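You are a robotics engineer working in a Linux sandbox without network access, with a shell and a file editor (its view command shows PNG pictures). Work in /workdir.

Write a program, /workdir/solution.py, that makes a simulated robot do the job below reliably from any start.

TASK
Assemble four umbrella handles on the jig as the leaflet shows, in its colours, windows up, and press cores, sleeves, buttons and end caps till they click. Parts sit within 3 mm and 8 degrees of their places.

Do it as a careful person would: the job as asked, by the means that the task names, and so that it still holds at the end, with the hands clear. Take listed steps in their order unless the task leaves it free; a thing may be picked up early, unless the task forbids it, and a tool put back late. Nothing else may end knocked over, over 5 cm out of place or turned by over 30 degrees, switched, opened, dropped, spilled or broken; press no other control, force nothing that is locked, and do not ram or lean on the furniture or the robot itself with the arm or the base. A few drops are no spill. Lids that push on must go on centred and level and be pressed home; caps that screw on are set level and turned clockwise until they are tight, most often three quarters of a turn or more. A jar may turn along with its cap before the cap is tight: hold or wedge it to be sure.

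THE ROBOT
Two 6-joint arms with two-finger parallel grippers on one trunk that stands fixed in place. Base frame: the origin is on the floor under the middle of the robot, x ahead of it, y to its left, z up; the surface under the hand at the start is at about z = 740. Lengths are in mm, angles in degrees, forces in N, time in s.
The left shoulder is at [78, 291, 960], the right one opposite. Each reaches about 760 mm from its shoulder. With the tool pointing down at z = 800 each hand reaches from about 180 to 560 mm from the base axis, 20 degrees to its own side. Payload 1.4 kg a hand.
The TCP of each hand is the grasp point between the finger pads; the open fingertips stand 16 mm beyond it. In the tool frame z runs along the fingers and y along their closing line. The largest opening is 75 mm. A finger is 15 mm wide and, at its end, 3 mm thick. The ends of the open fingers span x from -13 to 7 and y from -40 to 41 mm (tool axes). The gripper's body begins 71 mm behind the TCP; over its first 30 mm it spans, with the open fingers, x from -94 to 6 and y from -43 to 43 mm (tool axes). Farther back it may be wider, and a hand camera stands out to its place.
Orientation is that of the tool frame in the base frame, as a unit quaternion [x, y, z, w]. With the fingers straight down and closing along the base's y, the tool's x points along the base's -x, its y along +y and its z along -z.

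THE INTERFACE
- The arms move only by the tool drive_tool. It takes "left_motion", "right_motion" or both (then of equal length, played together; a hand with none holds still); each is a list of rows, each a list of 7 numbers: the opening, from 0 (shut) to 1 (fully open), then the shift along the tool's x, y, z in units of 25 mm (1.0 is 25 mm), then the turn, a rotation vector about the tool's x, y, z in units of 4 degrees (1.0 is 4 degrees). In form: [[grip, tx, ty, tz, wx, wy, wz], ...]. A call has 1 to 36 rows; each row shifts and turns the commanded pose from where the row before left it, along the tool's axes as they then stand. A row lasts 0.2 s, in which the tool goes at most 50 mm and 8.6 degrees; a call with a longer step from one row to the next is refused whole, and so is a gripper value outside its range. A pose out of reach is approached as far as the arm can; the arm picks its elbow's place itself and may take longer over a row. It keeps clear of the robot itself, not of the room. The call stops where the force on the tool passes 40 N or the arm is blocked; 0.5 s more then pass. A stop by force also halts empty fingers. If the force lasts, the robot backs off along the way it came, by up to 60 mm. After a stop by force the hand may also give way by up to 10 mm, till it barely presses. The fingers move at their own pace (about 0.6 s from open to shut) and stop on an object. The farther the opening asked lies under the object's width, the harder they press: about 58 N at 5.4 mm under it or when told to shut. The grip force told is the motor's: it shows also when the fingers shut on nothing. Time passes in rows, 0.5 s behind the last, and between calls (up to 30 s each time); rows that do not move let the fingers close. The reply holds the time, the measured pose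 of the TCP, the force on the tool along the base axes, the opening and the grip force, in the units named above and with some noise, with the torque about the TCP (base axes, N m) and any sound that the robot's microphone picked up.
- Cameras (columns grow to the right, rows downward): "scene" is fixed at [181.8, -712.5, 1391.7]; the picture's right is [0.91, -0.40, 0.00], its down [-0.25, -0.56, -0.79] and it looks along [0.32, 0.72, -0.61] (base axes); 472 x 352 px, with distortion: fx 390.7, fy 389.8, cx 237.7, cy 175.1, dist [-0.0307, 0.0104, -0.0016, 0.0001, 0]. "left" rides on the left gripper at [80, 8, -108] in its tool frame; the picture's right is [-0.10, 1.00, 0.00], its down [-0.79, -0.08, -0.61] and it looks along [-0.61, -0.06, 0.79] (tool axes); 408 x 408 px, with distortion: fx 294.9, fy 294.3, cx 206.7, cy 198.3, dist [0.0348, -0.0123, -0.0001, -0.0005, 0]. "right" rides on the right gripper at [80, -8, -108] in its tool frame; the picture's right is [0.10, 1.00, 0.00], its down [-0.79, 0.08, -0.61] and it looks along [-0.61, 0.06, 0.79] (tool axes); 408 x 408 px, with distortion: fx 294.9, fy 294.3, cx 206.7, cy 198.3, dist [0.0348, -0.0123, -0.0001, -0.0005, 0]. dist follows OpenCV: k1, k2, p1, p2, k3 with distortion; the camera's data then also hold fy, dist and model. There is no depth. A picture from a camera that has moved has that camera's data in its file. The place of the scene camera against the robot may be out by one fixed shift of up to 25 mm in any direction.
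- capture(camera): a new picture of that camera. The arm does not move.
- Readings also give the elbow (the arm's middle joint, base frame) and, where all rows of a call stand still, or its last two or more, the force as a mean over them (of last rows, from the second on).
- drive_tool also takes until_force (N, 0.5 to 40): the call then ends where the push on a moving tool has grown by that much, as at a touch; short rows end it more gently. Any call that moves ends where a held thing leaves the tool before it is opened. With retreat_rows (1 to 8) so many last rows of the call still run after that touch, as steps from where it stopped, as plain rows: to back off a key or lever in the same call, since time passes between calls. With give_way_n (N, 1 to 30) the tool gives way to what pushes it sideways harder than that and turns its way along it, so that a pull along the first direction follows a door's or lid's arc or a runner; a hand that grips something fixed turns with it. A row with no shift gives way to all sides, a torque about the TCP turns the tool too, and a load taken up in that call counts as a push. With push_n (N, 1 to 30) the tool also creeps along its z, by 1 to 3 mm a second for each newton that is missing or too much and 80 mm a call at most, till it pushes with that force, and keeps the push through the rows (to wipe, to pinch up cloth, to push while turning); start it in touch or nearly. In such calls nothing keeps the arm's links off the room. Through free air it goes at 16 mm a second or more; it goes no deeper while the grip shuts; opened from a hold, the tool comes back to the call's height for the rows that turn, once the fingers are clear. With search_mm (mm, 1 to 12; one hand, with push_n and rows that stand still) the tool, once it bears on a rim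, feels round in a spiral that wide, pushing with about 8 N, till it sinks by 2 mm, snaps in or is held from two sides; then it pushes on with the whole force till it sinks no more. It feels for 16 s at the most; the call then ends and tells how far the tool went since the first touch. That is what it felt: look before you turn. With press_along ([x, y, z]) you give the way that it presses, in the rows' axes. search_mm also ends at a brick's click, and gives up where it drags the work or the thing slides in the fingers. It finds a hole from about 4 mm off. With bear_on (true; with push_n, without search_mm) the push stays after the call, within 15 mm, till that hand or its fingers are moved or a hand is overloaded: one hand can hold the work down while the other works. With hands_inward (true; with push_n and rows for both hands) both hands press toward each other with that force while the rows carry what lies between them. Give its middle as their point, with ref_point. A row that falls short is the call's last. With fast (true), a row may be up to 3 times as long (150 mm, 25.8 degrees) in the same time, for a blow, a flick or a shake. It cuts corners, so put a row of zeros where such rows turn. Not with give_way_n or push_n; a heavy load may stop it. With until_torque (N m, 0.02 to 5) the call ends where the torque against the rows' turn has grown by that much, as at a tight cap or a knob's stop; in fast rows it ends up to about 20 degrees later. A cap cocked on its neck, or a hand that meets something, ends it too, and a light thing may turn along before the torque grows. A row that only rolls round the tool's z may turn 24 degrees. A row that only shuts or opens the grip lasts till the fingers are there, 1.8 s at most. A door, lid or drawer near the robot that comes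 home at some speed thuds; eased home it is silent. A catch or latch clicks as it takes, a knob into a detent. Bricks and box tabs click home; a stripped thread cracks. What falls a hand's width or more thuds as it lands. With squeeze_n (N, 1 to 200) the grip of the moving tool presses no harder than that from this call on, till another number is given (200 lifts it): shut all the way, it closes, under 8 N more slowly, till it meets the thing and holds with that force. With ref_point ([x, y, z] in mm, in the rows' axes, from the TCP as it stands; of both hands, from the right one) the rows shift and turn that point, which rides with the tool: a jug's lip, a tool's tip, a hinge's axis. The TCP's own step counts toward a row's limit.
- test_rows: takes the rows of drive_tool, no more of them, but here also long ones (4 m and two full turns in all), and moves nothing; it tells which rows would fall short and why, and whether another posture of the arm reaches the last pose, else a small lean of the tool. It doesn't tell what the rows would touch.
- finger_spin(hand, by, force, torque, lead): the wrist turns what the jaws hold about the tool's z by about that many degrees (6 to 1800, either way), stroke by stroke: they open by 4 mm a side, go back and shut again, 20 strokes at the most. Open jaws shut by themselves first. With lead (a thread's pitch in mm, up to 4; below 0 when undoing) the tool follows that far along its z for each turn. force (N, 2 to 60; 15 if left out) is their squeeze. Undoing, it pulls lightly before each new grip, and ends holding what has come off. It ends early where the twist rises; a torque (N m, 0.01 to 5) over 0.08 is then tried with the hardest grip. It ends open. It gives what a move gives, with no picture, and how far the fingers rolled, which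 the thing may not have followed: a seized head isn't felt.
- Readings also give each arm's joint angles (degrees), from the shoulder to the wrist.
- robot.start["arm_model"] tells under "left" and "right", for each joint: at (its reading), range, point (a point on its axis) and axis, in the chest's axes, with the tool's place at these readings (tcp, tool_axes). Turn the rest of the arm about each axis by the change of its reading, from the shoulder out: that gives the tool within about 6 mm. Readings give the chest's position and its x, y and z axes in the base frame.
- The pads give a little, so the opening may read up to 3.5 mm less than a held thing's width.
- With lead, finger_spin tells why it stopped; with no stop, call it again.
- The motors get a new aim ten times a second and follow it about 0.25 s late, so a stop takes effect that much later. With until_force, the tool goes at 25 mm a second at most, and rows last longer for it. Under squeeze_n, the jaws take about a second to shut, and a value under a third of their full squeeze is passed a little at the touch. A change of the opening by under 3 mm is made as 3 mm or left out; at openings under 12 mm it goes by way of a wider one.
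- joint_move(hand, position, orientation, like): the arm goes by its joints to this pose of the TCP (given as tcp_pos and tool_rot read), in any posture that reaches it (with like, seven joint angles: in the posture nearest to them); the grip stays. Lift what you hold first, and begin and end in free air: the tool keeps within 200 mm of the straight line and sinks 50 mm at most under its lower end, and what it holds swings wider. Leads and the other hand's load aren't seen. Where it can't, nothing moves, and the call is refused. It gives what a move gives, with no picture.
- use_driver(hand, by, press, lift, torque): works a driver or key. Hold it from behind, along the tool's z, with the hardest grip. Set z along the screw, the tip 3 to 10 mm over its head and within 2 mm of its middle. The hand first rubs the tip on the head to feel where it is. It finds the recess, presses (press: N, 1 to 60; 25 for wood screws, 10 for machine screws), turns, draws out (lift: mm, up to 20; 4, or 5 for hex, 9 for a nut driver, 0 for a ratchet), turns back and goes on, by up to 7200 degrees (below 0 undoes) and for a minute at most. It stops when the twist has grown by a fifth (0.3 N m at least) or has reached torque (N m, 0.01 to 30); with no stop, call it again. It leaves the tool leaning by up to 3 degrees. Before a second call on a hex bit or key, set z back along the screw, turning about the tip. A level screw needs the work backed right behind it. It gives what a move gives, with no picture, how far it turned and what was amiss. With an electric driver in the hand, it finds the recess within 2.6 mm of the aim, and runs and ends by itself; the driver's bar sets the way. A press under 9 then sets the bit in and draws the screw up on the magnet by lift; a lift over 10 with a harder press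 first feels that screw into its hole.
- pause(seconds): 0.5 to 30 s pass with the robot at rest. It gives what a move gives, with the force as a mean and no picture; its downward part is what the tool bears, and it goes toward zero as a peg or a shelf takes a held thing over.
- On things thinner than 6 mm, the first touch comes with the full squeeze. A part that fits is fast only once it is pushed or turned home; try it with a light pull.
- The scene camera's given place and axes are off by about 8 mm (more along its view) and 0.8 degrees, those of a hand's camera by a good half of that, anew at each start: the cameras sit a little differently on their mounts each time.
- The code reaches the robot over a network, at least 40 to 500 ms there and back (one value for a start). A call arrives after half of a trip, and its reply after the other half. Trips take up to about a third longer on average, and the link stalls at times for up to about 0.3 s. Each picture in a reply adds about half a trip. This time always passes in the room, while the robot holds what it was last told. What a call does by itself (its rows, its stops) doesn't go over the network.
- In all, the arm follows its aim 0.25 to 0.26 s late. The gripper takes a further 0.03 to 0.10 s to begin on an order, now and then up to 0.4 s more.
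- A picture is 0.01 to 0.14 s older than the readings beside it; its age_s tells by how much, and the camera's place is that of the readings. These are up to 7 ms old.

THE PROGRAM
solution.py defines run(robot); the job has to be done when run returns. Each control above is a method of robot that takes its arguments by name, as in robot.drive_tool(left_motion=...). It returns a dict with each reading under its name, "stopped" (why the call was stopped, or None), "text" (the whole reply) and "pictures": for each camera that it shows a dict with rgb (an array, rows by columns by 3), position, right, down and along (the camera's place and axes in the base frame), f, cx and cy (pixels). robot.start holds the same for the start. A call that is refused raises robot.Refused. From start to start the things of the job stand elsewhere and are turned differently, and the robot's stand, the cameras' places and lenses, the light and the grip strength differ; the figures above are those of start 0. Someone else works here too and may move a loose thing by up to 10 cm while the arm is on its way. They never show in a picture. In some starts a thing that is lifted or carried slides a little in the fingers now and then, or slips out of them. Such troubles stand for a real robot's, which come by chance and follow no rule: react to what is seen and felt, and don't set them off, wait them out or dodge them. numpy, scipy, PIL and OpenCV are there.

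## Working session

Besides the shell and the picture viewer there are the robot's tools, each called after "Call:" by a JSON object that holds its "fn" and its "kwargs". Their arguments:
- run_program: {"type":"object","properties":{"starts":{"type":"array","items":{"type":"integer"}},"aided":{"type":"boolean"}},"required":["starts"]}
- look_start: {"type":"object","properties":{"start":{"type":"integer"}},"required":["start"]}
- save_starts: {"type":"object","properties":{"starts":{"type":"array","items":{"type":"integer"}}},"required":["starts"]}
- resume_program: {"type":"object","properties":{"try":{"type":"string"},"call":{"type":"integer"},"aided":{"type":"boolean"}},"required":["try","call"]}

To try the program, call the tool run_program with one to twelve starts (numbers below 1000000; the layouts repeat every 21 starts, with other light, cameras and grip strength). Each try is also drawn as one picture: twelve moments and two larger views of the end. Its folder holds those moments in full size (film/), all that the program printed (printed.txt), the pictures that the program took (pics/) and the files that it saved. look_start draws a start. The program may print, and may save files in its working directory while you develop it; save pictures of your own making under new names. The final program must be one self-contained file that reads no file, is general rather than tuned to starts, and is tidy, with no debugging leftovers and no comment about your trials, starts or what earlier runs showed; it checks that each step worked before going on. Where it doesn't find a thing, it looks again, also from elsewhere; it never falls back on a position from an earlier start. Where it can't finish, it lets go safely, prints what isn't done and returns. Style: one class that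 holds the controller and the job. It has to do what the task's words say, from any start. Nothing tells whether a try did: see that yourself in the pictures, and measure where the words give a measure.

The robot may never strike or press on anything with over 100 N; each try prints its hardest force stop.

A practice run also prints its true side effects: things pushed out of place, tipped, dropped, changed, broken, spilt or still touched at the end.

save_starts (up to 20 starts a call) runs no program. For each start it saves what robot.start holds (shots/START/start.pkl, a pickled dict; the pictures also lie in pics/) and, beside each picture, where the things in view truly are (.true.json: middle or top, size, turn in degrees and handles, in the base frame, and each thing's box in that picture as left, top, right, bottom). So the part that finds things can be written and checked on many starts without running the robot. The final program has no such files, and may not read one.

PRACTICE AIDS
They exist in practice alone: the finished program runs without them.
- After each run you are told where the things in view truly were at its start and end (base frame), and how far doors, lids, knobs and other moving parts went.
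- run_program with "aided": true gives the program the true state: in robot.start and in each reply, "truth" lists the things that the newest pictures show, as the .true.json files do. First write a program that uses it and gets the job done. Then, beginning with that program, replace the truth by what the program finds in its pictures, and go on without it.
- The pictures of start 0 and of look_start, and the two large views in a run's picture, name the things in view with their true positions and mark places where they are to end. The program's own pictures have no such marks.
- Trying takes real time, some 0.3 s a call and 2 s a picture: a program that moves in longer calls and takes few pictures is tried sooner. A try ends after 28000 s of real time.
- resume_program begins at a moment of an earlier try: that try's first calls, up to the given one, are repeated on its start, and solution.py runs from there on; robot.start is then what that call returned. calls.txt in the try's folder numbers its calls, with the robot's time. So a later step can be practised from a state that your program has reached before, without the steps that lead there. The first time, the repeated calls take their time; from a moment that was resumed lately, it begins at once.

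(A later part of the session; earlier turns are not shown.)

View /workdir/runs/044_start0/film.png

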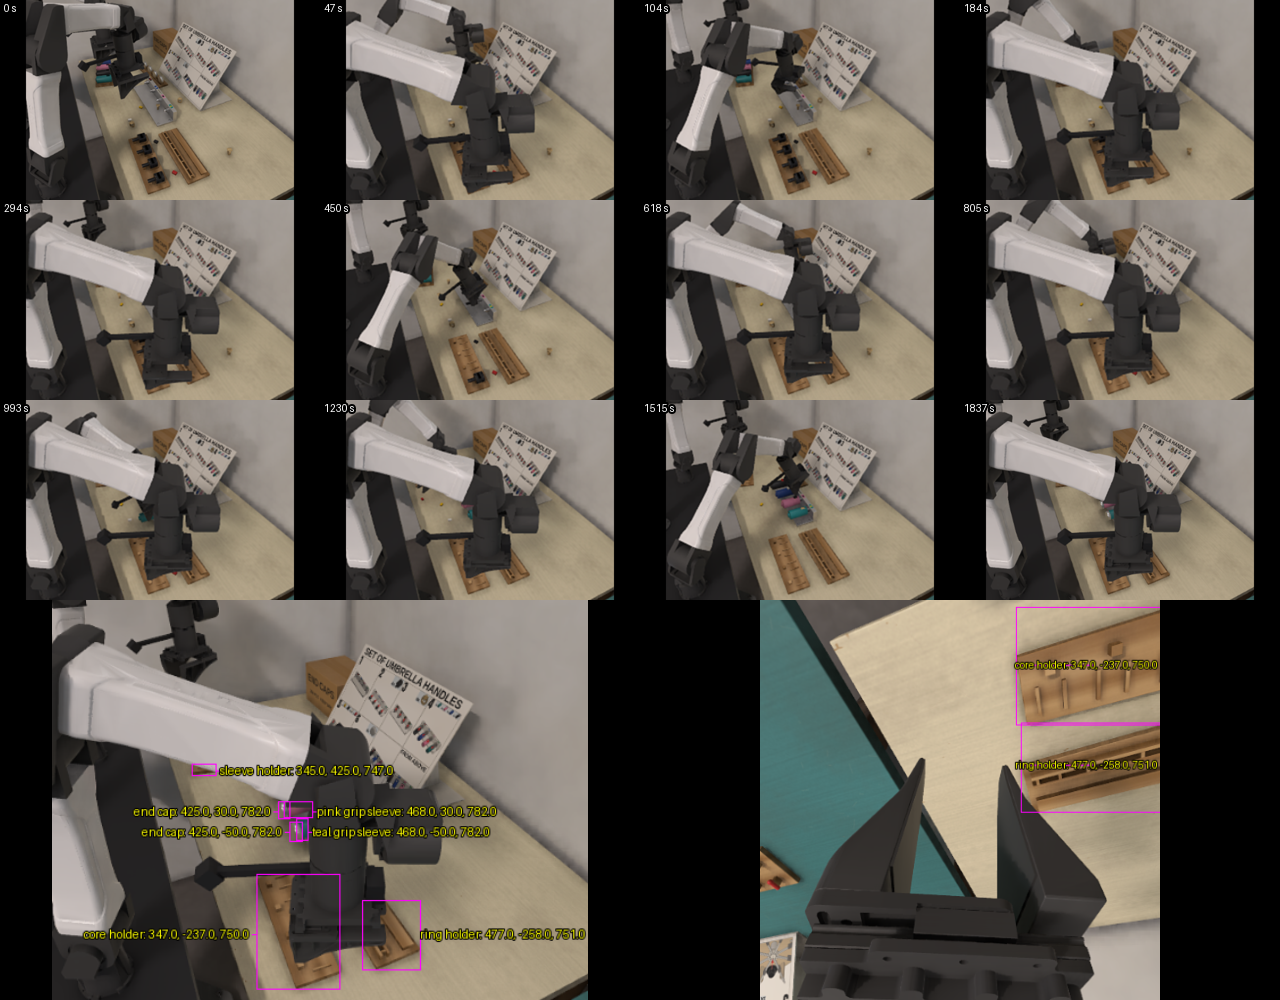

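```bash
cd /workdir && cp solution.py dev/fallback_solution.py; ls runs/044_start0 runs/044_start0/film; cat src/c_models.py
```

```text
runs/044_start0:
calls.txt
film
film.png
pics
printed.txt
solution.py

runs/044_start0/film:
00_0s.png
01_47s.png
02_104s.png
03_184s.png
04_294s.png
05_450s.png
06_618s.png
07_805s.png
08_993s.png
09_1230s.png
10_1515s.png
11_1837s.png
# ---------------------------------------------------------------------------------- the things

TABLE, PEG_HEIGHT, PITCH = 740., 781.8, 80.
PEGS = PITCH * np.array([1.5, .5, -.5, -1.5])
SCREWS = np.array(list(product((-64, -12.82), (-149.54, 149.54), [-33.85])))
SLEEVES = ('black', 'blue', 'pink', 'teal')
BUTTONS = ('red', 'white', 'black', 'yellow')


def finger_shape(gap):
    """The fingers' edges, and the hand as it hides things from its camera, in the tool's frame."""
    edges, solids = [], [block(-94, 7, -48, 48, -100, -64), block(-94, 7, -gap / 2 - 33, gap / 2 + 33, -72, -63.5)]
    for side in (-1, 1):
        def corners(*points):
            return [(x, side * (gap / 2 + y), z) for x, y, z in points]
        edges.append(path(corners((5.85, 2.83, 15.7), (6.05, 7.45, -11.17), (6.2, 17.88, -36.47)), step=2))
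        edges.append(line(*corners((5.8, .1, 15.76), (5.8, 1.7, 15.76)), step=.5))
        if gap > 40:
            edges.append(path(corners((4, 0, 15.9), (-5, 0, 15.9), (-17.24, .04, 2.5), (-28.97, .8, -10.6),
                                      (-43.2, 1.8, -26.2))))
        for cuts in (((16, -5, 2.8), (-11, -29.5, 7.5)), ((-11, -29.5, 7.5), (-56, -78, 28), (-64, -94, 28))):
            solids.append(np.array(corners(*[(x, y, z) for z, back, thick in cuts for x in (back, 6) for y in (0, thick)])))
    return shape(edges, solids)


def jig_shape(half=159.49, thick=17.33, top=13.95, plate=-33.85, front=-74.15, lx=9.20, lh=5.77, lw=13.72, ih=3.54, iw=4.87,
              collar=8.94, cl=13.95, pin=4.88, pl=24.31, er=3.65, sr=4.28):
    edges = [line((x, -half, z), (x, half, z), step=7, weight=weight)
             for x, z, weight in ((0, top, .5), (thick, top, .5), (front, plate, .5), (0, plate, .2))]
    solids = [block(0, thick, -half, half, plate, top), block(front, thick, -half, half, plate - 8, plate)]
    for side in (-1, 1):
        y = side * half
        edges.append(path([(thick, y, top), (0, y, top), (0, y, plate), (front, y, plate)], step=4))
    edges += [arc(z, sr, y, x, count=10, weight=.5)[:, [2, 1, 0, 5, 4, 3, 6, 7]] for x, y, z in SCREWS]
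    for y in PEGS:
        edges += [rectangle(lx - lh, lx + lh, y - lw, y + lw, top), rectangle(lx - ih, lx + ih, y - iw, y + iw, top),
                  flanks((-cl, y, 0), (0, y, 0), collar, step=3.3), flanks((-pl, y, 0), (-cl, y, 0), pin, step=3.3),
                  arc(-cl, collar, y, count=14, weight=.5), arc(-pl, er, y, count=8, weight=.5)]
        solids += [drum(-cl, 0, collar, y), drum(-pl, -cl, pin, y)]
    return shape(edges, solids)


def core_shape(front=26.46, back=-1.96, radius=16.76, stem=5.68, tail=-26.46, flat=11.81, f0=2.45, f1=21.36, fw=12.64, s0=7.84, s1=16.07,
               sw=12.35, rim=16.37, brim=16.66):
    edges = [flanks((back, 0, 0), (front - 1, 0, 0), radius, step=2), flanks((tail, 0, 0), (back, 0, 0), stem, step=2),
             arc(front, rim), arc(back, brim), arc(tail, stem, start=-80, end=80, count=7, weight=.6)]
    slot = [rectangle(s0, s1, -sw, sw, flat, step=2, weight=.7), rectangle(f0, f1, -fw, fw, flat, step=2, weight=.4)]
    body = drum(f0, f1, radius)
    body[:, 2] = np.minimum(body[:, 2], flat)
    return marked(edges, slot, [body, drum(back, f0, radius), drum(f1, front, rim), drum(tail, back, stem)])


def sleeve_shape(front=42., back=-35.6, radius=18.85, rim=19.45, brim=19.15, boss=8.55, tail=-42., w0=17.25, w1=35.5, ww=6.8,
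                 bulge=19.75):
    angle, sill = np.degrees(np.arcsin(ww / radius)), np.sqrt(radius ** 2 - ww ** 2)
    edges = [flanks((back + 2, 0, 0), (front - 1, 0, 0), bulge, step=3.5), arc(front, rim), arc(back, brim, weight=.6),
             arc(tail, boss, count=20, weight=.6), flanks((tail, 0, 0), (back, 0, 0), boss, weight=.6)]
    window = [arc(x, radius, start=-.7 * angle, end=.7 * angle, count=8) for x in (w0, w1)]
    window += [line((w0 + 2, y, sill), (w1 - 2, y, sill), step=1.3) for y in (-ww, ww)]
    return marked(edges, window, [drum(back, front, brim), drum(tail, back, boss)])


def cap_shape(front=6.5, back=-5.8, radius=20., rim=19.8, brim=19.):
    edges = [flanks((back + 1, 0, 0), (front, 0, 0), radius, step=1.5), arc(front, rim, count=48), arc(back, brim, count=48)]
    return shape(edges, [np.vstack([drum(front, front, rim), drum(back, back, brim)])])


def ring_shape(radius):
    """A circle on the face of a cap; x points into the cap."""
    return shape([arc(0, radius, count=int(2.5 * radius))], [drum(1, 2, radius / 2)])


def rounded_square(half, low, high, lower, upper):
    """Corners (y, z) of a square whose lower and upper corners are rounded."""
    corners = []
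    for y, z, radius, start in ((half, high, upper, 0), (half, low, lower, 90), (-half, low, lower, 180), (-half, high, upper, 270)):
        centre = np.array([y, z]) - radius * np.sign([y, z])
        corners += [centre + radius * np.array([np.sin(a), np.cos(a)]) for a in np.radians(start + np.arange(4) * 30)]
    return np.array(corners + corners[:1])


def catch_shape(thick=3.27, half=11.3, low=-12.86, high=11.8, lower=8.38, upper=5.94, ih=7.56, il=-9.58, iu=8.72, ir=4.92, hx=8.63, hy=6.32,
                top=11.34, under=9.97, rib=12.7):
    outer, inner = rounded_square(half, low, high, lower, upper), rounded_square(ih, il, iu, ir, 2)
    edges = [path([(x, y, z) for y, z in ring[:-1]], step=2.2, weight=weight)
             for x in (-thick, thick) for ring, weight in ((outer, 1), (inner, .6))]
    edges += [line((-hx, y, rib), (hx, y, rib), step=1.8) for y in (-hy, hy)] + [rectangle(-hx, hx, -hy, hy, under, step=1.8, weight=.7)]
    edges += [line((x, 1.8 - hy, top), (x, hy - 1.8, top), step=1.3, weight=.7) for x in (-hx, hx)]
    solids = [np.array([(x, y, z) for x in (-thick, thick) for y, z in (*outer[i:i + 3], *inner[i:i + 3])]) for i in range(0, 16, 2)]
    return shape(edges, solids + [block(-hx, hx, -hy, hy, under, top)])


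def button_shape(hx=8.16, hy=5.58, hz=4.15, radius=1.4):
    inner = np.array([hx, hy, hz]) - radius
    corners = block(*np.c_[-inner, inner].ravel())
    edges = [flanks(a, b, radius, step=1.3) for a, b in product(corners, corners) if (a < b).sum() == (a != b).sum() == 1]
    box = inner + .8 * radius
    return shape(edges, [block(*np.c_[-box, box].ravel())])


def tray_shape():
    """The holder with two rails; its frame is in the middle of its plate's top."""
    edges = [rectangle(-42.2, 42.2, -121.5, 121.5, 0, step=8), block_edges(13.5, 37.7, -113.5, 113.5, 0, 7.8, step=8)]
    edges += [line((x, -113.5, z), (x, 113.5, z), step=8)
              for x, z in ((-29.4, 0), (-29.4, 12.5), (-24.3, 12.5), (-16.4, 12.5), (-11.6, 12.5), (-11.6, 0))]
    return shape(edges, [block(-42.2, 42.2, -121.5, 121.5, -10, 0), block(13.5, 37.7, -113.5, 113.5, 0, 7.8),
                         block(-29.4, -11.6, -113.5, 113.5, 0, 12.5)])


def hand_points(gap):
    """Points on the hand's skin, in the tool's frame: fingers, body, wrist and camera; one set for each gap."""
    return SKIN[:, :3] + np.multiply.outer(gap / 2, SKIN[:, 3:] * (0, 1, 0))


SKIN = np.array(
    [(x, side * y, z, side)
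     for z, back, thick in ((16, -5, 2.8), (12, -9, 3.5), (7, -13.5, 4.4), (1, -18.5, 5.4), (-7, -26, 6.8), (-16, -34, 9.5),
                            (-26, -43, 13.7), (-38, -57, 18.5), (-54, -78, 23))
     for x in np.linspace(back, 6.2, 3 if z > 10 else 5) for side in (-1, 1) for y in (0, thick)]
    + list(product((-94, -69, -44, -19, 7), (-46, -23, 0, 23, 46), (-68,), (0,)))
    + list(product((-94, -44, 7), (-46, 46), (-101,), (0,))) + list(product((-80, -8), (-32, 0, 32), (-135, -175), (0,)))
    + [(x, y, z, 0) for x, z in ((62, -86), (96, -112), (112, -136), (35, -112)) for y in (-32, -11, 11, 32)], float)
LEANS = np.array([turn('z', yaw) @ turn('y', -pitch) @ turn('x', side) @ DOWN
                  for yaw in range(-120, 121, 10) for pitch in range(-18, 49, 6) for side in range(-36, 37, 9)])
PAD = shift(3.55, 0, -7)                                            # the tool's place from where its pads meet a round part


def headroom(poses):
    """How far the camera, the gripper's body and the fingertips at tool poses stay above the height that they need."""
    corners = np.array([(100, 0, -116, 1), (-94, 0, -68, 1), (-78, 0, -54, 1), (-5, 0, 16, 1), (6, 0, 16, 1)])
    return (poses[..., 2, :] @ corners.T - (5, 5, 4, -.5, -.5)).min(-1)


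def grasp_set(rows, symmetries):
    """Grasps from rows of the tool's pose on the part, the part's width there and a cost."""
    poses, widths, costs = map(np.array, zip(*rows))
    return Record(poses=poses, widths=widths, costs=costs, symmetries=symmetries)


def round_grasps(stations, width, best_pitch, most_pitch):
    """Grasps across a round part, best at the first station; the last entry of a row tells whether it can go on the jig so."""
    for station, lean, pitch, flip in product(stations, range(-180, 180, 10), range(-24, 31 + 30 * len(stations), 6), (0, 180)):
        pose = shift(station) @ turn('x', lean) @ turn('z', flip) @ turn('y', -pitch) @ DOWN @ PAD
        cost = ((pitch - best_pitch) / 18) ** 2 + abs(station - stations[0])
        yield pose, width, cost, abs(lean) <= 30 and pitch <= most_pitch and not flip


def pinch(rotation, point):
    """The tool's pose that puts the middle of the fingertips' lower edge at a point, and no corner below it."""
    slope = np.clip(-rotation[2, 0] / .35, -1, 1)
    position = point - apply(rotation, (.5 + 2.5 * slope, 0, 15 - 1.5 * abs(slope)))
    position[2] = point[2] - apply(rotation, [(-5, 0, 16), (6, 0, 16)])[:, 2].min()
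    return shift(*position) @ rotation


def tips_on(tool, point):
    """The pose of a tool, turned as it is, that puts the lowest edge of its fingertips on a point."""
    return frame(tool[:3, :3], point) @ shift(np.clip(100 * tool[2, 0], -5, 5) - .5, 0, -16)


def small_grasps(level, sides):
    """Grasps of a catch or button: across y from above for the jig, and across any of the sides to move it."""
    for pitch in range(0, 36, 5):
        yield pinch(turn('y', -pitch) @ DOWN, np.array([0, 0, level])), sides[0][1], ((pitch - 12) / 15) ** 2, True
    for (base, width), angle, flip, bite, aside in product(sides, range(-180, 180, 6), (0, 180), (6, 3.5, 1), (0, -3, 3)):
        pose = base @ turn('z', flip) @ turn('y', -angle) @ DOWN @ shift(aside - .5, 0, bite - 16)
        yield pose, width, (6 - bite) ** 2 / 25 + aside ** 2 / 8, False


def rough_grasps(model, turns):
    """Grasps of a small part with the tool turned so against it, square or not, for tight places."""
    x, y, z = np.moveaxis(apply(inv(turns), np.vstack(model.solids + [model.edges[::3, :3]])), -1, 0)
    for bite, aside in product((6, 4, 2, 0, -3, -6), (0, -3, 3, -6, 6, -9)):
        def between(margin):
            return (z < bite + margin) & (x - aside < 5.5 + margin) & (x - aside > -5.5 - margin - .9 * (bite - z))
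        low, high = (side * np.where(between(3), side * y, -20).max(1) for side in (-1, 1))
        share, span = between(-1.5).mean(1), sum(np.where(between(-1.5), side * y, -20).max(1) for side in (-1, 1))
        for row in np.flatnonzero((share > .2) & (span > .75 * (high - low))):
            cost = 5 + 6 * max(0, .55 - share[row]) + aside ** 2 / 20
            yield turns[row] @ shift(aside - .5, (low[row] + high[row]) / 2, bite - 16), high[row] - low[row], cost


def grounded(model, rotation):
    """The pose of a shape that is turned so and stands on z = 0."""
    return shift(z=-apply(rotation, np.vstack(model.solids))[:, 2].min()) @ rotation


def underside(thing):
    return apply(thing.pose, np.vstack(thing.kind.shape.solids))[:, 2].min()


def in_handle(thing):
    """Whether a thing is a catch or button that sits in a handle, and not on the table or a holder."""
    return not thing.kind.round and thing.pose[2, 3] > PEG_HEIGHT + 4


def settled(thing):
    """The pose in which a catch or button comes to rest that was let go at a tilt."""
    kind, pose = thing.kind, thing.pose
    up = max(((rest @ symmetry)[2] for rest in kind.rests for symmetry in kind.grasps.symmetries), key=lambda up: up[:3] @ pose[2, :3])
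    return frame(pose[:3, :3] @ cv2.Rodrigues(np.cross(up[:3], pose[2, :3]))[0], (*pose[:2, 3], max(underside(thing), TABLE) + up[3]))


def fallen(pose):
    """Where to look for a part that has dropped from a pose."""
    return shift(z=TABLE + 10 - pose[2, 3]) @ pose


def alike(kind, pose, former):
    """Of the poses in which a part looks the same as in one, the nearest to a former pose."""
    turns = kind.grasps.symmetries
    if kind.round:
        turns = [np.eye(4)] if kind.keyed or abs(pose[2, 0]) > .7 else [np.eye(4), turn('z', 180)]
    return max((pose @ symmetry for symmetry in turns), key=lambda pose: np.diag(inv(former) @ pose) @ (1, 1, 3, 0))


def kind(name, model, grasps, seat, symmetries, rests, tilts=(), leaning=(), patch=None, **facts):
    """A kind of part.

    It goes to its seat (from the peg's root) along `way`, nose first.  It is clear of its mate
    `clear` before the seat, meets it at `entry`, is surely in it at `inside` and is let go at `short`.
    It lies turned by one of `rests`, or `leaning` on a rail; let go at one of `tilts`, it rights itself.
    """
    rows = list(grasps)
    rests, leaning, tilts = ([grounded(model, rotation) for rotation in turns]
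                             for turns in ([np.eye(4), *rests], leaning, [np.eye(4), *tilts]))
    return Record(name=name, shape=model, seat=np.array(seat), grasps=grasp_set([row[:3] for row in rows], symmetries),
                  fitting=grasp_set([row[:3] for row in rows if row[3]], symmetries),
                  rests=rests, leaning=leaning, tilts=tilts, keyed=hasattr(model, 'mark'), upset=False,
                  patch=patch or model.solids, middle=patch[0].mean(0) if patch else np.zeros(3), **facts)


def part_kinds():
    """The kinds of parts in the leaflet's order."""
    same, half = np.eye(4), turn('z', 180)
    pushed = dict(way=np.array([1., 0, 0]), round=True, short=0., contrast=(1., 1.), play=(1.2, 1.2), rests=[],
                  tolerance=(2, .5, .5, 2, 1.5, 1.5))
    dropped = dict(way=np.array([0., 0, -1]), round=False, aside=(0, 0), lift=0.)
    catch_sides = [(same, 22.5), (shift(z=10) @ turn('z', 90), 17.2)]
    button_sides = [(same, 11.2), (turn('z', 90), 16.3), (turn('x', 90), 8.4)]
    kinds = [
        kind('core', core_shape(), round_grasps([9], 33.2, 25, 42), (-41.8, 0, 0), nose=26.5, clear=20, entry=9, inside=5.8, aside=(0, .3), lift=0.,
             colours=['black'] * 4, area=(700, 2200), symmetries=[same], **pushed),
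        kind('catch', catch_shape(), small_grasps(-1., catch_sides), (-29.85, 0, 4.2), nose=13, clear=32, entry=21.3, inside=18.1, short=10.5,
             play=(.75, 2), tolerance=(.4, .9, 1.5, 3, 2, 1.5), contrast=(.7, 2.5), colours=['beige'] * 4, area=(90, 750),
             symmetries=[same, half], rests=[turn('y', 77), turn('x', 90)],
             tilts=[turn(axis, side * angle) for axis, angle in (('x', 15), ('y', 6)) for side in (-1, 1)], **dropped),
        kind('sleeve', sleeve_shape(), round_grasps([-4], 39.3, 14, 42), (-55.6, 0, 0), nose=42, clear=62, entry=30.2, inside=27, aside=(0, .8),
             lift=2.2, colours=SLEEVES, area=(1300, 4300), symmetries=[same], **pushed),
        kind('button', button_shape(), small_grasps(.3, button_sides), (-29.5, 0, 21), nose=4.2, clear=16, entry=4., inside=2.6, short=0.,
             play=(1, 1), tolerance=(.5, .5, 1.2, 3, 3, 1.5), contrast=(.6, 3), colours=BUTTONS, area=(55, 400),
             symmetries=[same, half, turn('x', 180), turn('y', 180)], rests=[turn('x', 90), turn('y', 90)],
             leaning=[turn('x', 40), turn('y', 25), turn('y', 50)],
             tilts=[turn(axis, side * 22) for axis in 'xy' for side in (-1, 1)], **dropped),
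        kind('cap', cap_shape(), round_grasps([-.5, -3], 40, 30, 54), (-97.8, 0, 0), nose=6.5, clear=20, entry=6.5, inside=4.6, aside=(0, -.6), lift=0.,
             colours=['white'] * 4, area=(130, 800), symmetries=[turn('x', roll) for roll in (-20, -10, 10, 20, *range(-180, 180, 30))],
             patch=[np.vstack([arc(x, 20, start=-52, end=52, count=7)[:, :3] for x in (-4, 6)])], **pushed)]
    return {entry.name: entry for entry in kinds}
```

```bash
cd /workdir && cat src/d_job.py src/e_move.py
```

```text
# ---------------------------------------------------------------------------------- the robot

HANDS = ('left', 'right')
ROW_UNIT, ROW_GRAIN = np.repeat([[25, 4], [.1, .01]], 3, axis=1)    # of a row's shift in mm and its turn in degrees
STIFFNESS = np.array([80., 80, 80, 10, 10, 10])                     # N m per radian
FRICTION = np.array([.38, .62, .2, .65, .67, .56])                  # degrees by which a joint trails its command
LEVER_FRICTION = np.array([0, .0011, .0009, .0022, 0, 0])           # more for each mm that the tool stands out from it
BEND_FRICTION = np.array([0, .008, .0045, 0, 0, 0])                 # and for each degree that it is bent
IMBALANCE = {'left': (-.03, -.1, -.22, 0, .01, .08), 'right': (0, -.4, .02, -.02, .1, .11)}   # its lag when at ease
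EASE = np.array([.13, .22, .18, .29, .29, .27])                     # so much less lag is left after a small step
KICK = np.array([.1, .4, .3, .5, .5, .5])                           # the brief extra lead that frees a joint
FLEX = np.array([.3, .1, .07, .08, .15, .13])                       # the share of a lag that the motors don't read
FLEX_RANGE = np.array([[-.46, -1.54, -1.32, -.94, -.66, -.6], [.46, 1.43, .72, .72, .77, .66]])   # the lags that it holds for
SLACK = np.array([.14, .07, .1, .15, .15, .15])                     # what no calibration foretells, in degrees
SLACK_TRAVEL = np.array([.8, 8, 8, 8, 4, 4])                        # the travel that renews it
SCATTER = np.array([.08, .16, .2, .15, .1, .1])                    # by how much a small step misses
MOST_LAG = 27.5                                                     # beyond this the arm counts as blocked
MOST_FORCE = 42.
FEELING = .1                                                        # the pace of a move that may end in a touch
SAFE_HEIGHT = 826.
PARKED = 260, 25, 950
TABLE_SIDE = 603.                                                   # how far to the left of the jig the table ends, at the room's wall
TRUNK_EDGE = np.array([161., 834])                                  # x and z of the upper front edge of the robot's stand
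OFFSET, PLAY, BASE, TOOL = (slice(6 * i, 6 * i + 6) for i in range(4))
JIG = slice(48, 54)
USUAL_ERRORS = np.r_[0, .3, .3, 0, 0, 0, np.zeros(6), 2.8, 0, -.7, 0, -.53, 0, 0, 0, -2, 0, -.1, 0]
JIG_GUESS = shift(500, 70, PEG_HEIGHT)
PLATE = plain([block(-74, 0, -160, 160, -42, -33.8)])
SWEEP = ((260, -35, 930, -12, -45), (230, -28, 930, -12, 0), (230, 15, 930, -12, 0), (230, 45, 930, -12, 0), (370, 33, 940, 0, 0),
         (470, 26, 950, 18, 0), (470, 4, 950, 18, 0), (370, 8, 940, 0, 0), (370, -22, 940, 0, 0), (470, -18, 950, 18, 0),
         (435, -20, 885, 0, 90), (330, 0, 930, 0, 0), (300, 25, 930, 0, -45))
ASIDES = np.array(list(product(np.arange(-4, 4.1, .25), repeat=2)))
OUTLOOKS = [turn('z', yaw) @ turn('y', -pitch) @ DOWN @ turn('z', roll)
            for yaw in range(-90, 91, 15) for pitch in range(-25, 46, 10) for roll in range(-90, 91, 45)]
CELLS = np.stack(np.meshgrid(np.arange(170, 725, 3.), np.arange(-560, 740, 3.), [TABLE + 5], indexing='ij'), -1)[:, :, 0]


def base_of(hand):
    return shift(60, 300 if hand == 'left' else -300, 920)


def around(hand, radius, bearing, height, pitch=0., roll=0.):
    """A tool pose by its distance from the arm's base, its bearing toward the arm's own side and its lean outward."""
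    pose = shift(60, -300, height) @ turn('z', -bearing) @ shift(radius) @ turn('y', -pitch) @ DOWN @ turn('z', -roll)
    return pose * MIRROR[hand]


def flex(lag):
    return (FLEX - .04) * np.clip(lag, *FLEX_RANGE) + .04 * lag


def sag(joints):
    """How far the weight of the arm bends its shoulder and wrist beyond what the motors read."""
    return np.sin(np.radians(np.cumsum(joints * (0, 1, 1, 1, 0, 0), -1))) * (0, .48, 0, .75, 0, 0)


class Assembler:
    """The controller of both arms, and the job."""

    def __init__(self, robot):
        self.robot, self.clicks, self.sweeps, self.chance = robot, 0, 0, np.random.default_rng(0)
        self.blanks, self.failures = [], []
        self.troubles = RuntimeError, ValueError, LookupError, cv2.error, robot.Refused
        self.errors, self.doubt = self.first_guess()
        self.sightings = []
        self.work, self.kinds, self.things, self.fixtures, self.arms = jig_shape(), part_kinds(), [], [], {}
        for index, hand in enumerate(HANDS):
            self.arms[hand] = Record(span=slice(24 * index, 24 * index + 24), opening=75., drag=np.zeros((2, 6)),
                                     table=np.float32([5.14, .08, .21]), held=None, grip=None, adrift=True, owed=np.eye(4))
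        self.read(robot.start)
        for hand, arm in self.arms.items():
            arm.command = arm.anchor = arm.joints
            arm.mount = inv(forward(hand, arm.joints)[0]) @ self.camera_reading(robot.start['pictures'][hand])
            arm.camera = arm.mount

    # ------------------------------------------------------------------------------ where the hands truly are

    @staticmethod
    def first_guess():
        """The errors of both arms and of the jig's place, and their covariance; an arm's turn the tool more than they shift it."""
        sizes = np.r_[.45, .25, .55, 2.8, 1.5, 2.4, SLACK, 1, 1, 1.8, .18, .25, .01, .4, .25, 1.5, .12, .12, .3]
        doubts = []
        for hand in HANDS:
            pose, jacobian = forward(hand, np.array([0., 35, 86, 59, 90, 0]))
            mix = np.eye(24)
            mix[12:15, OFFSET] = -pose[:3, :3] @ jacobian[:3]
            doubts.append(mix @ np.diag(sizes ** 2) @ mix.T)
        return np.r_[USUAL_ERRORS, USUAL_ERRORS, np.zeros(6)], block_diag(*doubts, spread([50, 80, .5], [.05, .05, 8]))

    def tool(self, hand, sensitivity=False):
        """The tool's true pose, as far as it is known; also its twist for each of the arm's errors, if asked."""
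        arm = self.arms[hand]
        errors = self.errors[arm.span]
        links = arm.joints + errors[OFFSET] + errors[PLAY] * self.kept(hand) + sag(arm.joints) - flex(arm.command - arm.joints)
        pose, jacobian = forward(hand, links)
        pose = base_of(hand) @ twist(errors[BASE]) @ inv(base_of(hand)) @ pose @ twist(errors[TOOL])
        if sensitivity:
            return pose, np.c_[jacobian, jacobian, adjoint(inv(pose) @ base_of(hand)), np.eye(6)]
        return pose

    def angles(self, hand, poses):
        """The angles that the motors would read, but for their flex, at true tool poses; and the room to the limits."""
        errors = self.errors[self.arms[hand].span]
        base = base_of(hand) @ twist(errors[BASE]) @ inv(base_of(hand))
        links, room = inverse(hand, inv(base) @ poses @ inv(twist(errors[TOOL])))
        return links - errors[OFFSET] - errors[PLAY] * self.kept(hand) - sag(links), room

    @property
    def jig(self):
        return JIG_GUESS @ twist(self.errors[JIG])

    def kept(self, hand):
        """The share of each joint's play that is still as it was at the hand's last picture."""
        arm = self.arms[hand]
        return np.exp(-np.maximum(np.abs(arm.joints - arm.anchor) - .08, 0) / SLACK_TRAVEL)

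    def note_joints(self, hand, joints):
        """Brings what is known of an arm's play up to the joint angles of a picture."""
        arm, keep = self.arms[hand], np.ones(len(self.errors))
        arm.joints = joints
        keep[arm.span][PLAY] = self.kept(hand)
        fresh = np.zeros(len(self.errors))
        fresh[arm.span][PLAY] = SLACK ** 2
        self.errors *= keep
        self.doubt = self.doubt * np.outer(keep, keep) + np.diag(fresh * (1 - keep ** 2))
        arm.anchor = joints

    def listen(self, reply):
        self.clicks += 'snap' in str(reply.get('heard'))
        return reply

    def read(self, reply):
        self.reply = self.listen(reply)
        for hand, arm in self.arms.items():
            joints = np.delete(reply[hand + '_joint angles'], 2)
            pose, jacobian = forward(hand, joints)
            miss = apply(inv(pose), reply[hand + '_tcp_pos'])
            arm.joints = joints + jacobian[:3].T @ np.linalg.solve(jacobian[:3] @ jacobian[:3].T + 2 * np.eye(3), miss)
            arm.gap = reply[hand + '_finger_gap']
        return reply

    # ------------------------------------------------------------------------------ looking

    @staticmethod
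    def camera_reading(picture):
        axes = np.c_[picture['right'], picture['down'], picture['along']]
        return frame(Rotation.from_matrix(axes).as_matrix(), picture['position'])

    def look(self, hand):
        """A new picture from a hand's camera, with what is needed to place it later."""
        arm = self.arms[hand]
        picture = self.listen(self.robot.capture(camera=hand))['pictures'][hand]
        self.note_joints(hand, inverse(hand, self.camera_reading(picture) @ inv(arm.mount))[0])
        view = prepare(picture, arm.table)
        view.hand, view.joints, view.command, view.gap = hand, arm.joints, arm.command, arm.gap
        self.place_view(view)
        return view

    def place_view(self, view):
        arm = self.arms[view.hand]
        now = arm.joints, arm.command
        arm.joints, arm.command = view.joints, view.command
        tool, view.sensitivity = self.tool(view.hand, True)
        arm.joints, arm.command = now
        view.pose = tool @ arm.camera
        fingers = combine([(inv(arm.camera), finger_shape(view.gap))])
        view.blockers, view.free = fingers.planes, ~cover(view, fingers.solids, 3)

    def calibrate_camera(self, hand, views):
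        """Finds where the camera sits on its hand from the fingers in its pictures."""
        arm, fingers = self.arms[hand], finger_shape(views[0].gap)
        nominal = inv(arm.mount)
        doubt = adjoint(arm.mount) @ spread([3, 3, 5.5], .35) @ adjoint(arm.mount).T
        views = [sharpen(prepare(view.lens, arm.table)) for view in views]
        pose = max((fit(view, fingers, nominal, doubt * 3, reach=24, start=shift(z=depth) @ nominal)
                    for view in views[:3] for depth in (-9, -3, 3, 9)), key=lambda result: result.support).pose
        for _ in range(2):
            results = [fit(view, fingers, pose, spread(3, 1), widths=(1.4, 1)) for view in views]
            information = sum(result.information for result in results) * 4 / len(views)
            pull = sum(result.information @ untwist(inv(pose) @ result.pose) for result in results) * 4 / len(views)
            pose = pose @ twist(np.linalg.solve(information + inv(doubt), pull + inv(doubt) @ untwist(inv(pose) @ nominal)))
        arm.camera = inv(pose)

    def balance_colours(self, hand, views):
        """Takes the commonest pale yellow on the table's plane for the table's tone in this camera."""
        grid, tones = np.array(list(product(range(230, 640, 12), range(-450, 560, 12), [TABLE]))), []
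        for view in views:
            points = apply(inv(view.pose), grid)
            pixels = project(view.lens, points)
            seen = (points[:, 2] > 50) & (pixels > 0).all(1) & (pixels < view.rgb.shape[0]).all(1)
            tones.append(sample(view.tone, pixels[None])[0][seen])
        tones = np.vstack(tones)
        tones = tones[(tones[:, 0] > -.4) & (norm(tones[:, 1:], axis=1) < .15)]
        middle = np.median(tones, axis=0)
        for _ in range(4):
            middle = np.median(tones[norm(tones[:, 1:] - middle[1:], axis=1) < .05], axis=0)
        self.arms[hand].table += middle
        for view in views:
            vars(view).update(vars(prepare(view.lens, self.arms[hand].table)))
            self.place_view(view)

    def find_jig(self, view):
        """Looks for the jig by the coloured labels on its wall; tells whether it was found."""
        self.note_joints(view.hand, view.joints)
        self.place_view(view)
        pose, slopes = self.expect_jig(view)
        doubt = slopes @ self.doubt @ slopes.T + spread(.5, .2)
        marks = []
        for y, colour, area in zip(PEGS, ('red', 'blue', 'pink', 'teal'), (60, 200, 200, 200)):
            for blob in blobs(view, patches(view, colour)[0], PEG_HEIGHT + 14, .3 * area, 2 * area):
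                if np.abs(blob.place - apply(self.jig, (0, y, 0))).max() < 170:
                    marks.append(((9.2, y, 14), blob.pixel, blob.place))
        pairs = [(a, b) for a, b in product(marks, marks)
                 if a[0][1] > b[0][1] and norm((a[2] - b[2]) / (a[0][1] - b[0][1]) - (0, 1, 0)) < .4]
        best, sharp = None, sharpen(view)
        for group in sorted(pairs, key=lambda pair: pair[1][0][1] - pair[0][0][1])[:8] + [(mark,) for mark in marks[:6]]:
            points, pixels = (np.array([mark[i] for mark in group]) for i in (0, 1))
            for roll in (0, -4, 4):
                start = pin(view, pose @ turn('x', roll), doubt, points, pixels)
                result = fit(sharp, self.work, pose, 2 * doubt, reach=5, widths=(5, 4, 3, 2, 1.4, 1, 1), start=start)
                if result.support > 80 and (best is None or result.quality > best.quality):
                    best = result
            if best and best.quality > .72:
                break
        self.last = best
        if best is None or best.quality < .58:
            return False
        self.learn(view, best)
        return True

    def expect_jig(self, view):
        """Where the jig should be in a view, and how that depends on the errors."""
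        pose = inv(view.pose) @ self.jig
        slopes = np.zeros((6, len(self.errors)))
        slopes[:, self.arms[view.hand].span] = -adjoint(inv(self.arms[view.hand].camera @ pose)) @ view.sensitivity
        slopes[:, JIG] = np.eye(6)
        return pose, slopes

    def learn(self, view, result):
        """Corrects the arm's errors and the jig's place by a fit of the jig; a surprise is put down to the joints' play."""
        noise = inv(result.information + 1e-4 * np.eye(6)) + spread(.1, .03)
        if self.sightings is not None:
            self.sightings.append((view, result.pose, noise))
            self.solve_errors()
        else:
            pose, slopes = self.expect_jig(view)
            miss, play = untwist(inv(pose) @ result.pose), np.zeros(len(self.errors))
            play[self.arms[view.hand].span][PLAY] = SLACK ** 2
            self.doubt += np.diag(play) * np.clip(miss @ inv(slopes @ self.doubt @ slopes.T + noise) @ miss / 12 - 1, 0, 4)
            gain = self.doubt @ slopes.T @ inv(slopes @ self.doubt @ slopes.T + noise)
            self.errors = self.errors + gain @ miss
            self.doubt = self.doubt - gain @ slopes @ self.doubt
            self.doubt = (self.doubt + self.doubt.T) / 2
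        self.place_view(view)

    def solve_errors(self):
        """Works the errors out anew from all the sightings of the jig so far, with little weight on odd ones."""
        usual, doubt = self.first_guess()
        for stage in range(5):
            information = inv(doubt)
            pull = information @ (usual - self.errors)
            for view, seen, noise in self.sightings:
                self.place_view(view)
                pose, slopes = self.expect_jig(view)
                miss, play = untwist(inv(pose) @ seen), slopes[:, self.arms[view.hand].span][:, PLAY]
                weight = inv(noise + play @ np.diag(SLACK ** 2) @ play.T)
                weight /= 1 + (stage > 1) * miss @ weight @ miss / 24
                play[:] = 0
                information = information + slopes.T @ weight @ slopes
                pull = pull + slopes.T @ weight @ miss
            self.doubt = inv(information)
            self.errors = self.errors + self.doubt @ pull

    def sight_jig(self, view, blockers=None):
        """Measures the jig in a view and learns from it; tells whether that worked."""
        pose, slopes = self.expect_jig(view)
        doubt = slopes @ self.doubt @ slopes.T * 3 + spread(.3, .1)
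        edges = visible(view, pose, self.work, blockers)[0]
        if len(edges) < 60:
            return False
        jacobian = outline(view, pose, edges)[2]
        reach = min(40., 1.5 * np.sqrt(np.percentile(np.einsum('ij,jk,ik->i', jacobian, doubt, jacobian), 80)))
        result = fit(sharpen(view), self.work, pose, doubt, blockers, reach, (5, 4, 3, 2, 1.4, 1) if reach > 12 else (2.5, 2, 1.4, 1))
        self.last = result
        if result.quality < (.55 if reach > 12 else .4):
            return False
        self.learn(view, result)
        return True

    # ------------------------------------------------------------------------------ motors

    def rows(self, hand, commands):
        """The rows of drive_tool that take an arm's command through (joint angles, pace) pairs.

        The robot rounds each row, so the next one makes up for what is then still owed.
        """
        arm, rows = self.arms[hand], []
        for goal, pace in commands:
            for count in range(1, 200):
                poses = [forward(hand, q)[0] for q in np.linspace(arm.command, goal, count + 1)]
                steps = np.array([untwist(inv(a) @ b) for a, b in zip(poses, poses[1:])])
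                if norm((steps / ROW_UNIT).reshape(-1, 3), axis=1).max() < 1.95 * pace:
                    break
            for step in steps:
                wanted = arm.owed @ twist(step)
                rounded = np.round(untwist(wanted) / ROW_GRAIN) * ROW_GRAIN
                arm.owed = inv(twist(rounded)) @ wanted
                rows.append([arm.opening / 75, *(rounded / ROW_UNIT).tolist()])
            arm.command = np.array(goal)
        return rows

    def drive(self, commands, rest=0, **options):
        """Plays joint commands, given for each hand that moves; tells why it stopped, if it did."""
        rows = {hand: self.rows(hand, goals) for hand, goals in commands.items()}
        count = max(map(len, rows.values())) + rest
        for hand in rows:
            rows[hand] += [[self.arms[hand].opening / 75] + [0.] * 6] * (count - len(rows[hand]))
        for first in range(0, count, 36):
            motions = {hand + '_motion': rows[hand][first:first + 36] for hand in rows}
            reply = self.read(self.robot.drive_tool(**motions, **options))
            if reply['stopped'] or 'out of reach' in reply['text']:
                return self.note_stop(reply)
        return None

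    def note_stop(self, reply):
        """A stop leaves both arms commanded to about where they are; gives its reason."""
        for arm in self.arms.values():
            arm.command, arm.adrift = arm.joints.copy(), True
        return reply['stopped'] or 'out of reach'

    def take_command(self, hand, joints):
        """Goes to joint angles in free air, which also makes them the known command."""
        arm, pose = self.arms[hand], forward(hand, joints)[0]
        quaternion = Rotation.from_matrix(pose[:3, :3]).as_quat()
        reply = self.read(self.robot.joint_move(hand=hand, position=pose[:3, 3].tolist(), orientation=quaternion.tolist()))
        arm.command, arm.adrift = np.array(joints), False
        if reply['stopped']:
            self.note_stop(reply)

    def links(self, hand):
        arm = self.arms[hand]
        return arm.joints - flex(arm.command - arm.joints)

    def strain(self, hand, joints, force):
        """How far the commands have to lead the joints for the tool to push with a force (base axes), or with each of some."""
        pose, jacobian = forward(hand, joints + self.errors[self.arms[hand].span][OFFSET])
        return np.degrees(np.degrees(force @ pose[:3, :3] @ jacobian[:3]) / 1000 / STIFFNESS)

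    def friction(self, hand, way=0.):
        """How far the joints trail their commands while they turn one way (1) or the other (-1), or are at ease (0)."""
        arm = self.arms[hand]
        pose, jacobian = forward(hand, arm.joints)
        levers = -np.degrees(pose[2, :3] @ jacobian[:3])
        size = FRICTION + LEVER_FRICTION * levers + BEND_FRICTION * arm.joints + arm.drag[1]
        return IMBALANCE[hand] + arm.drag[0] + way * size

    def note_lag(self, hand, way, excess):
        """Learns from the joints that have just turned and trailed by so much more than foreseen."""
        arm, excess = self.arms[hand], np.clip(excess, -.5, .5) * way
        arm.drag = np.clip(arm.drag + [.22 * excess * way, .1 * excess], [[-.6], [-.3]], [[.6], [.3]])

    def steer(self, hand, goals, pace=1., **options):
        """Takes the links through joint angles: each command leads by the friction of the way its joint goes."""
        now, commands, way = self.links(hand), [], np.zeros(6)
        low, easy, high = self.friction(hand, np.array([[-1], [0], [1]]))
        lead = np.clip(self.arms[hand].command - now, low, high)
        for goal in goals:
            way = np.sign(goal - now) * (np.abs(goal - now) > .04)
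            lag = easy + way * (high - easy) * (1 if pace < .5 else .6)
            fresh = np.where(way, lag + flex(lag), lead)
            if pace < .5 and np.abs(fresh - lead).max() > .4:
                commands.append((now + .85 * fresh + .15 * lead, 1.))
            now, lead = np.where(way, goal, now), fresh
            commands.append((now + lead, pace))
        if self.drive({hand: commands}, 1, **options):
            raise RuntimeError('the arm met something on its way')
        if FEELING < pace < .5:
            self.note_lag(hand, way, now - self.links(hand))

    def step(self, hand, steps):
        """Turns some links by a little."""
        arm, start, way = self.arms[hand], self.links(hand), np.sign(steps)
        lag = self.friction(hand, way) - way * EASE
        lag += .18 * np.clip(start + steps + flex(lag) - arm.joints, -1, 1)
        lag = np.where(way, lag, np.clip(arm.command - arm.joints, *self.friction(hand, np.array([[-.55], [.55]]))))
        command = start + steps + flex(lag) + lag
        if self.drive({hand: [(command + way * KICK, 1.), (command, 1.)]}):
            raise RuntimeError('the arm met something on its way')
        self.note_lag(hand, way, start + steps - self.links(hand))

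    def route(self, hand, poses, step=12.):
        """The joint angles along straight lines from where the tool is through these poses."""
        points = [self.tool(hand)]
        for goal in poses:
            start = points[-1]
            way = untwist(inv(start) @ goal)
            count = int(max(norm(way[:3]), 3 * norm(way[3:])) / step + .99)
            points += [start @ twist(way * (i + 1) / count) for i in range(count)]
        goals, room = self.angles(hand, np.array(points[1:] or points))
        if room.min() < -8:
            raise RuntimeError('a pose is out of reach')
        return goals

    def move(self, hand, poses, pace=1., **options):
        """Moves the tool along straight lines."""
        self.steer(hand, self.route(hand, poses, 45 * pace), pace, **options)

    def lowest(self, hand, pose):
        arm = self.arms[hand]
        points = [hand_points(arm.gap)] + ([apply(arm.grip, solid) for solid in arm.held.kind.shape.solids] if arm.held else [])
        return apply(pose, np.vstack(points))[:, 2].min()

    def above(self, hand, pose):
        """The pose raised over everything on the table, and drawn in as far as the arm's reach asks."""
        pose = shift(z=max(0, SAFE_HEIGHT - self.lowest(hand, pose))) @ pose
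        inward = unit((base_of(hand) - pose)[:3, 3] * (1, 1, 0))
        poses = np.array([shift(*inward * length) @ pose for length in range(0, 61, 5)])
        return poses[np.argmax(np.minimum(self.angles(hand, poses)[1], 0))]

    def travel(self, hand, goal):
        """Goes to a pose over the top of everything on the table, and well round the shoulder."""
        up, over = self.above(hand, self.tool(hand)), self.above(hand, goal)
        radials = [(pose @ (0, 0, -108, 1) - base_of(hand)[:, 3])[:3] * (1, 1, 0) for pose in (up, over)]
        first, last = (shift(*unit(radial) * max(0, 205 - norm(radial))) @ pose for radial, pose in zip(radials, (up, over)))
        poses, ends = [up, first], self.angles(hand, np.array([first, last]))[0]
        self.arms[hand].drag[0] /= 2
        if self.arms[hand].adrift:
            self.move(hand, poses, .5)
            poses = []
            with suppress(self.robot.Refused):
                self.take_command(hand, ends[0])
        count = int(np.abs(ends[1] - ends[0]).max() / 7) + 1
        for part in np.arange(1, count) / count:
            pose = first @ inv(forward(hand, ends[0])[0]) @ forward(hand, ends[0] + part * (ends[1] - ends[0]))[0]
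            pose[2, 3] = up[2, 3] + part * (over[2, 3] - up[2, 3])
            poses.append(self.above(hand, pose))
        self.move(hand, poses + [last, over, goal])

    def lift_clear(self, hand):
        """Raises a hand over everything on the table; if the robot's body is in its way, outward or else by its joints."""
        pose = self.above(hand, self.tool(hand))
        for goal in (pose, shift(*25 * unit((pose - base_of(hand))[:3, 3] * (1, 1, 0)) + (0, 0, 10)) @ pose):
            with suppress(RuntimeError):
                return self.move(hand, [goal], .4)
        return self.take_command(hand, inverse(hand, around(hand, *PARKED))[0])

    def park(self, hand):
        if norm((self.tool(hand) - around(hand, *PARKED))[:3, 3]) > 40:
            self.travel(hand, around(hand, *PARKED))

    def make_room(self, hand):
        self.park(HANDS[hand == 'left'])

    def settle(self, hand, goal, tolerance, point=np.eye(4), tries=6):
        """Brings a frame that rides with the tool to a goal, moving only the joints that help, unless it is held up; gives the miss."""
        arm, tolerance = self.arms[hand], np.array(tolerance, float)
        for attempt in range(tries + 1):
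            miss = untwist(inv(self.tool(hand) @ point) @ goal) / tolerance
            if norm(miss) < 1 or attempt == tries or norm((miss * tolerance)[:3]) > 16:
                return norm(miss)
            jacobian = adjoint(inv(point)) @ forward(hand, arm.joints)[1] / tolerance[:, None]
            options = []
            for chosen in np.array(list(product((0, 1), repeat=6))[1:]):
                slopes = jacobian * chosen
                steps = np.linalg.solve(slopes.T @ slopes + .05 * np.eye(6), slopes.T @ miss) * chosen
                options.append((norm(miss - slopes @ steps) ** 2 + .4 * norm(slopes * SCATTER) ** 2, steps))
            self.step(hand, min(options, key=lambda option: option[0])[1])

    def strongest(self, hand, joints, axes, slant):
        """The greatest push along the first of three axes, if it may slant by so much to spare the wrist."""
        angles = np.radians(np.arange(0, 360, 15))
        ways = np.c_[np.ones(len(angles)), slant * np.sin(angles), slant * np.cos(angles)] @ axes
        forces = ways * MOST_LAG / np.abs(self.strain(hand, joints, ways)).max(1, keepdims=True)
        force = forces[np.argmax(forces @ axes[0])]
        return force * min(1, MOST_FORCE / norm(force))

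    def neutral(self, hand):
        """The command that holds the arm where it is, with no push."""
        return self.links(hand) + self.friction(hand)

    def nudge(self, hand, axes, along, across):
        """Pushes lightly along the first of three axes while a side force goes round, so that an edge slips in."""
        joints = self.arms[hand].joints
        pose, jacobian = forward(hand, joints)
        steps = np.linalg.solve(jacobian, np.r_[axes[0] @ pose[:3, :3], 0, 0, 0])
        command = self.links(hand) + self.friction(hand, np.clip(steps / .05, -.8, .8) * (STIFFNESS > 50))
        forces = [(along, across * np.sin(a), across * np.cos(a)) for a in np.radians(np.arange(0, 361, 45))] + [(along, 0, 0)]
        self.drive({hand: [(command + self.strain(hand, joints, force @ axes), .5) for force in forces]})

    def press(self, hand, axes):
        """Pushes ever harder along the first of three axes till the part clicks; tells whether it did.

        At the wrist's limit the push slants, and the big joints are rocked to free them of their friction.
        """
        joints, start, command, clicks = self.arms[hand].joints, self.tool(hand), self.neutral(hand), self.clicks
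        straight, *slanted = (self.strongest(hand, joints, axes, slant) for slant in (0, .15, .3, .45))
        rocks = np.vstack([np.zeros(6), np.kron(np.eye(6)[:3], [[1], [-1]]) * FRICTION * 2, np.zeros(6)])
        steps = [(straight * size / norm(straight), rocks[:1]) for size in np.r_[4, np.arange(10, norm(straight) - 1, 4)]]
        for force, leads in steps + [(force, rocks) for force in [straight] + slanted]:
            stop = self.drive({hand: [(command + self.strain(hand, joints, force) + lead, .6) for lead in leads]})
            self.force = axes @ force
            if stop or self.clicks > clicks or norm(self.tool(hand)[:3, 3] - start[:3, 3]) > 16:
                break
        self.drive({hand: [(self.neutral(hand), 1.)]})
        return self.clicks > clicks

    def set_fingers(self, hand, opening, **options):
        self.arms[hand].opening = opening
        self.drive({hand: []}, 1, **options)
        return self.arms[hand].gap
```

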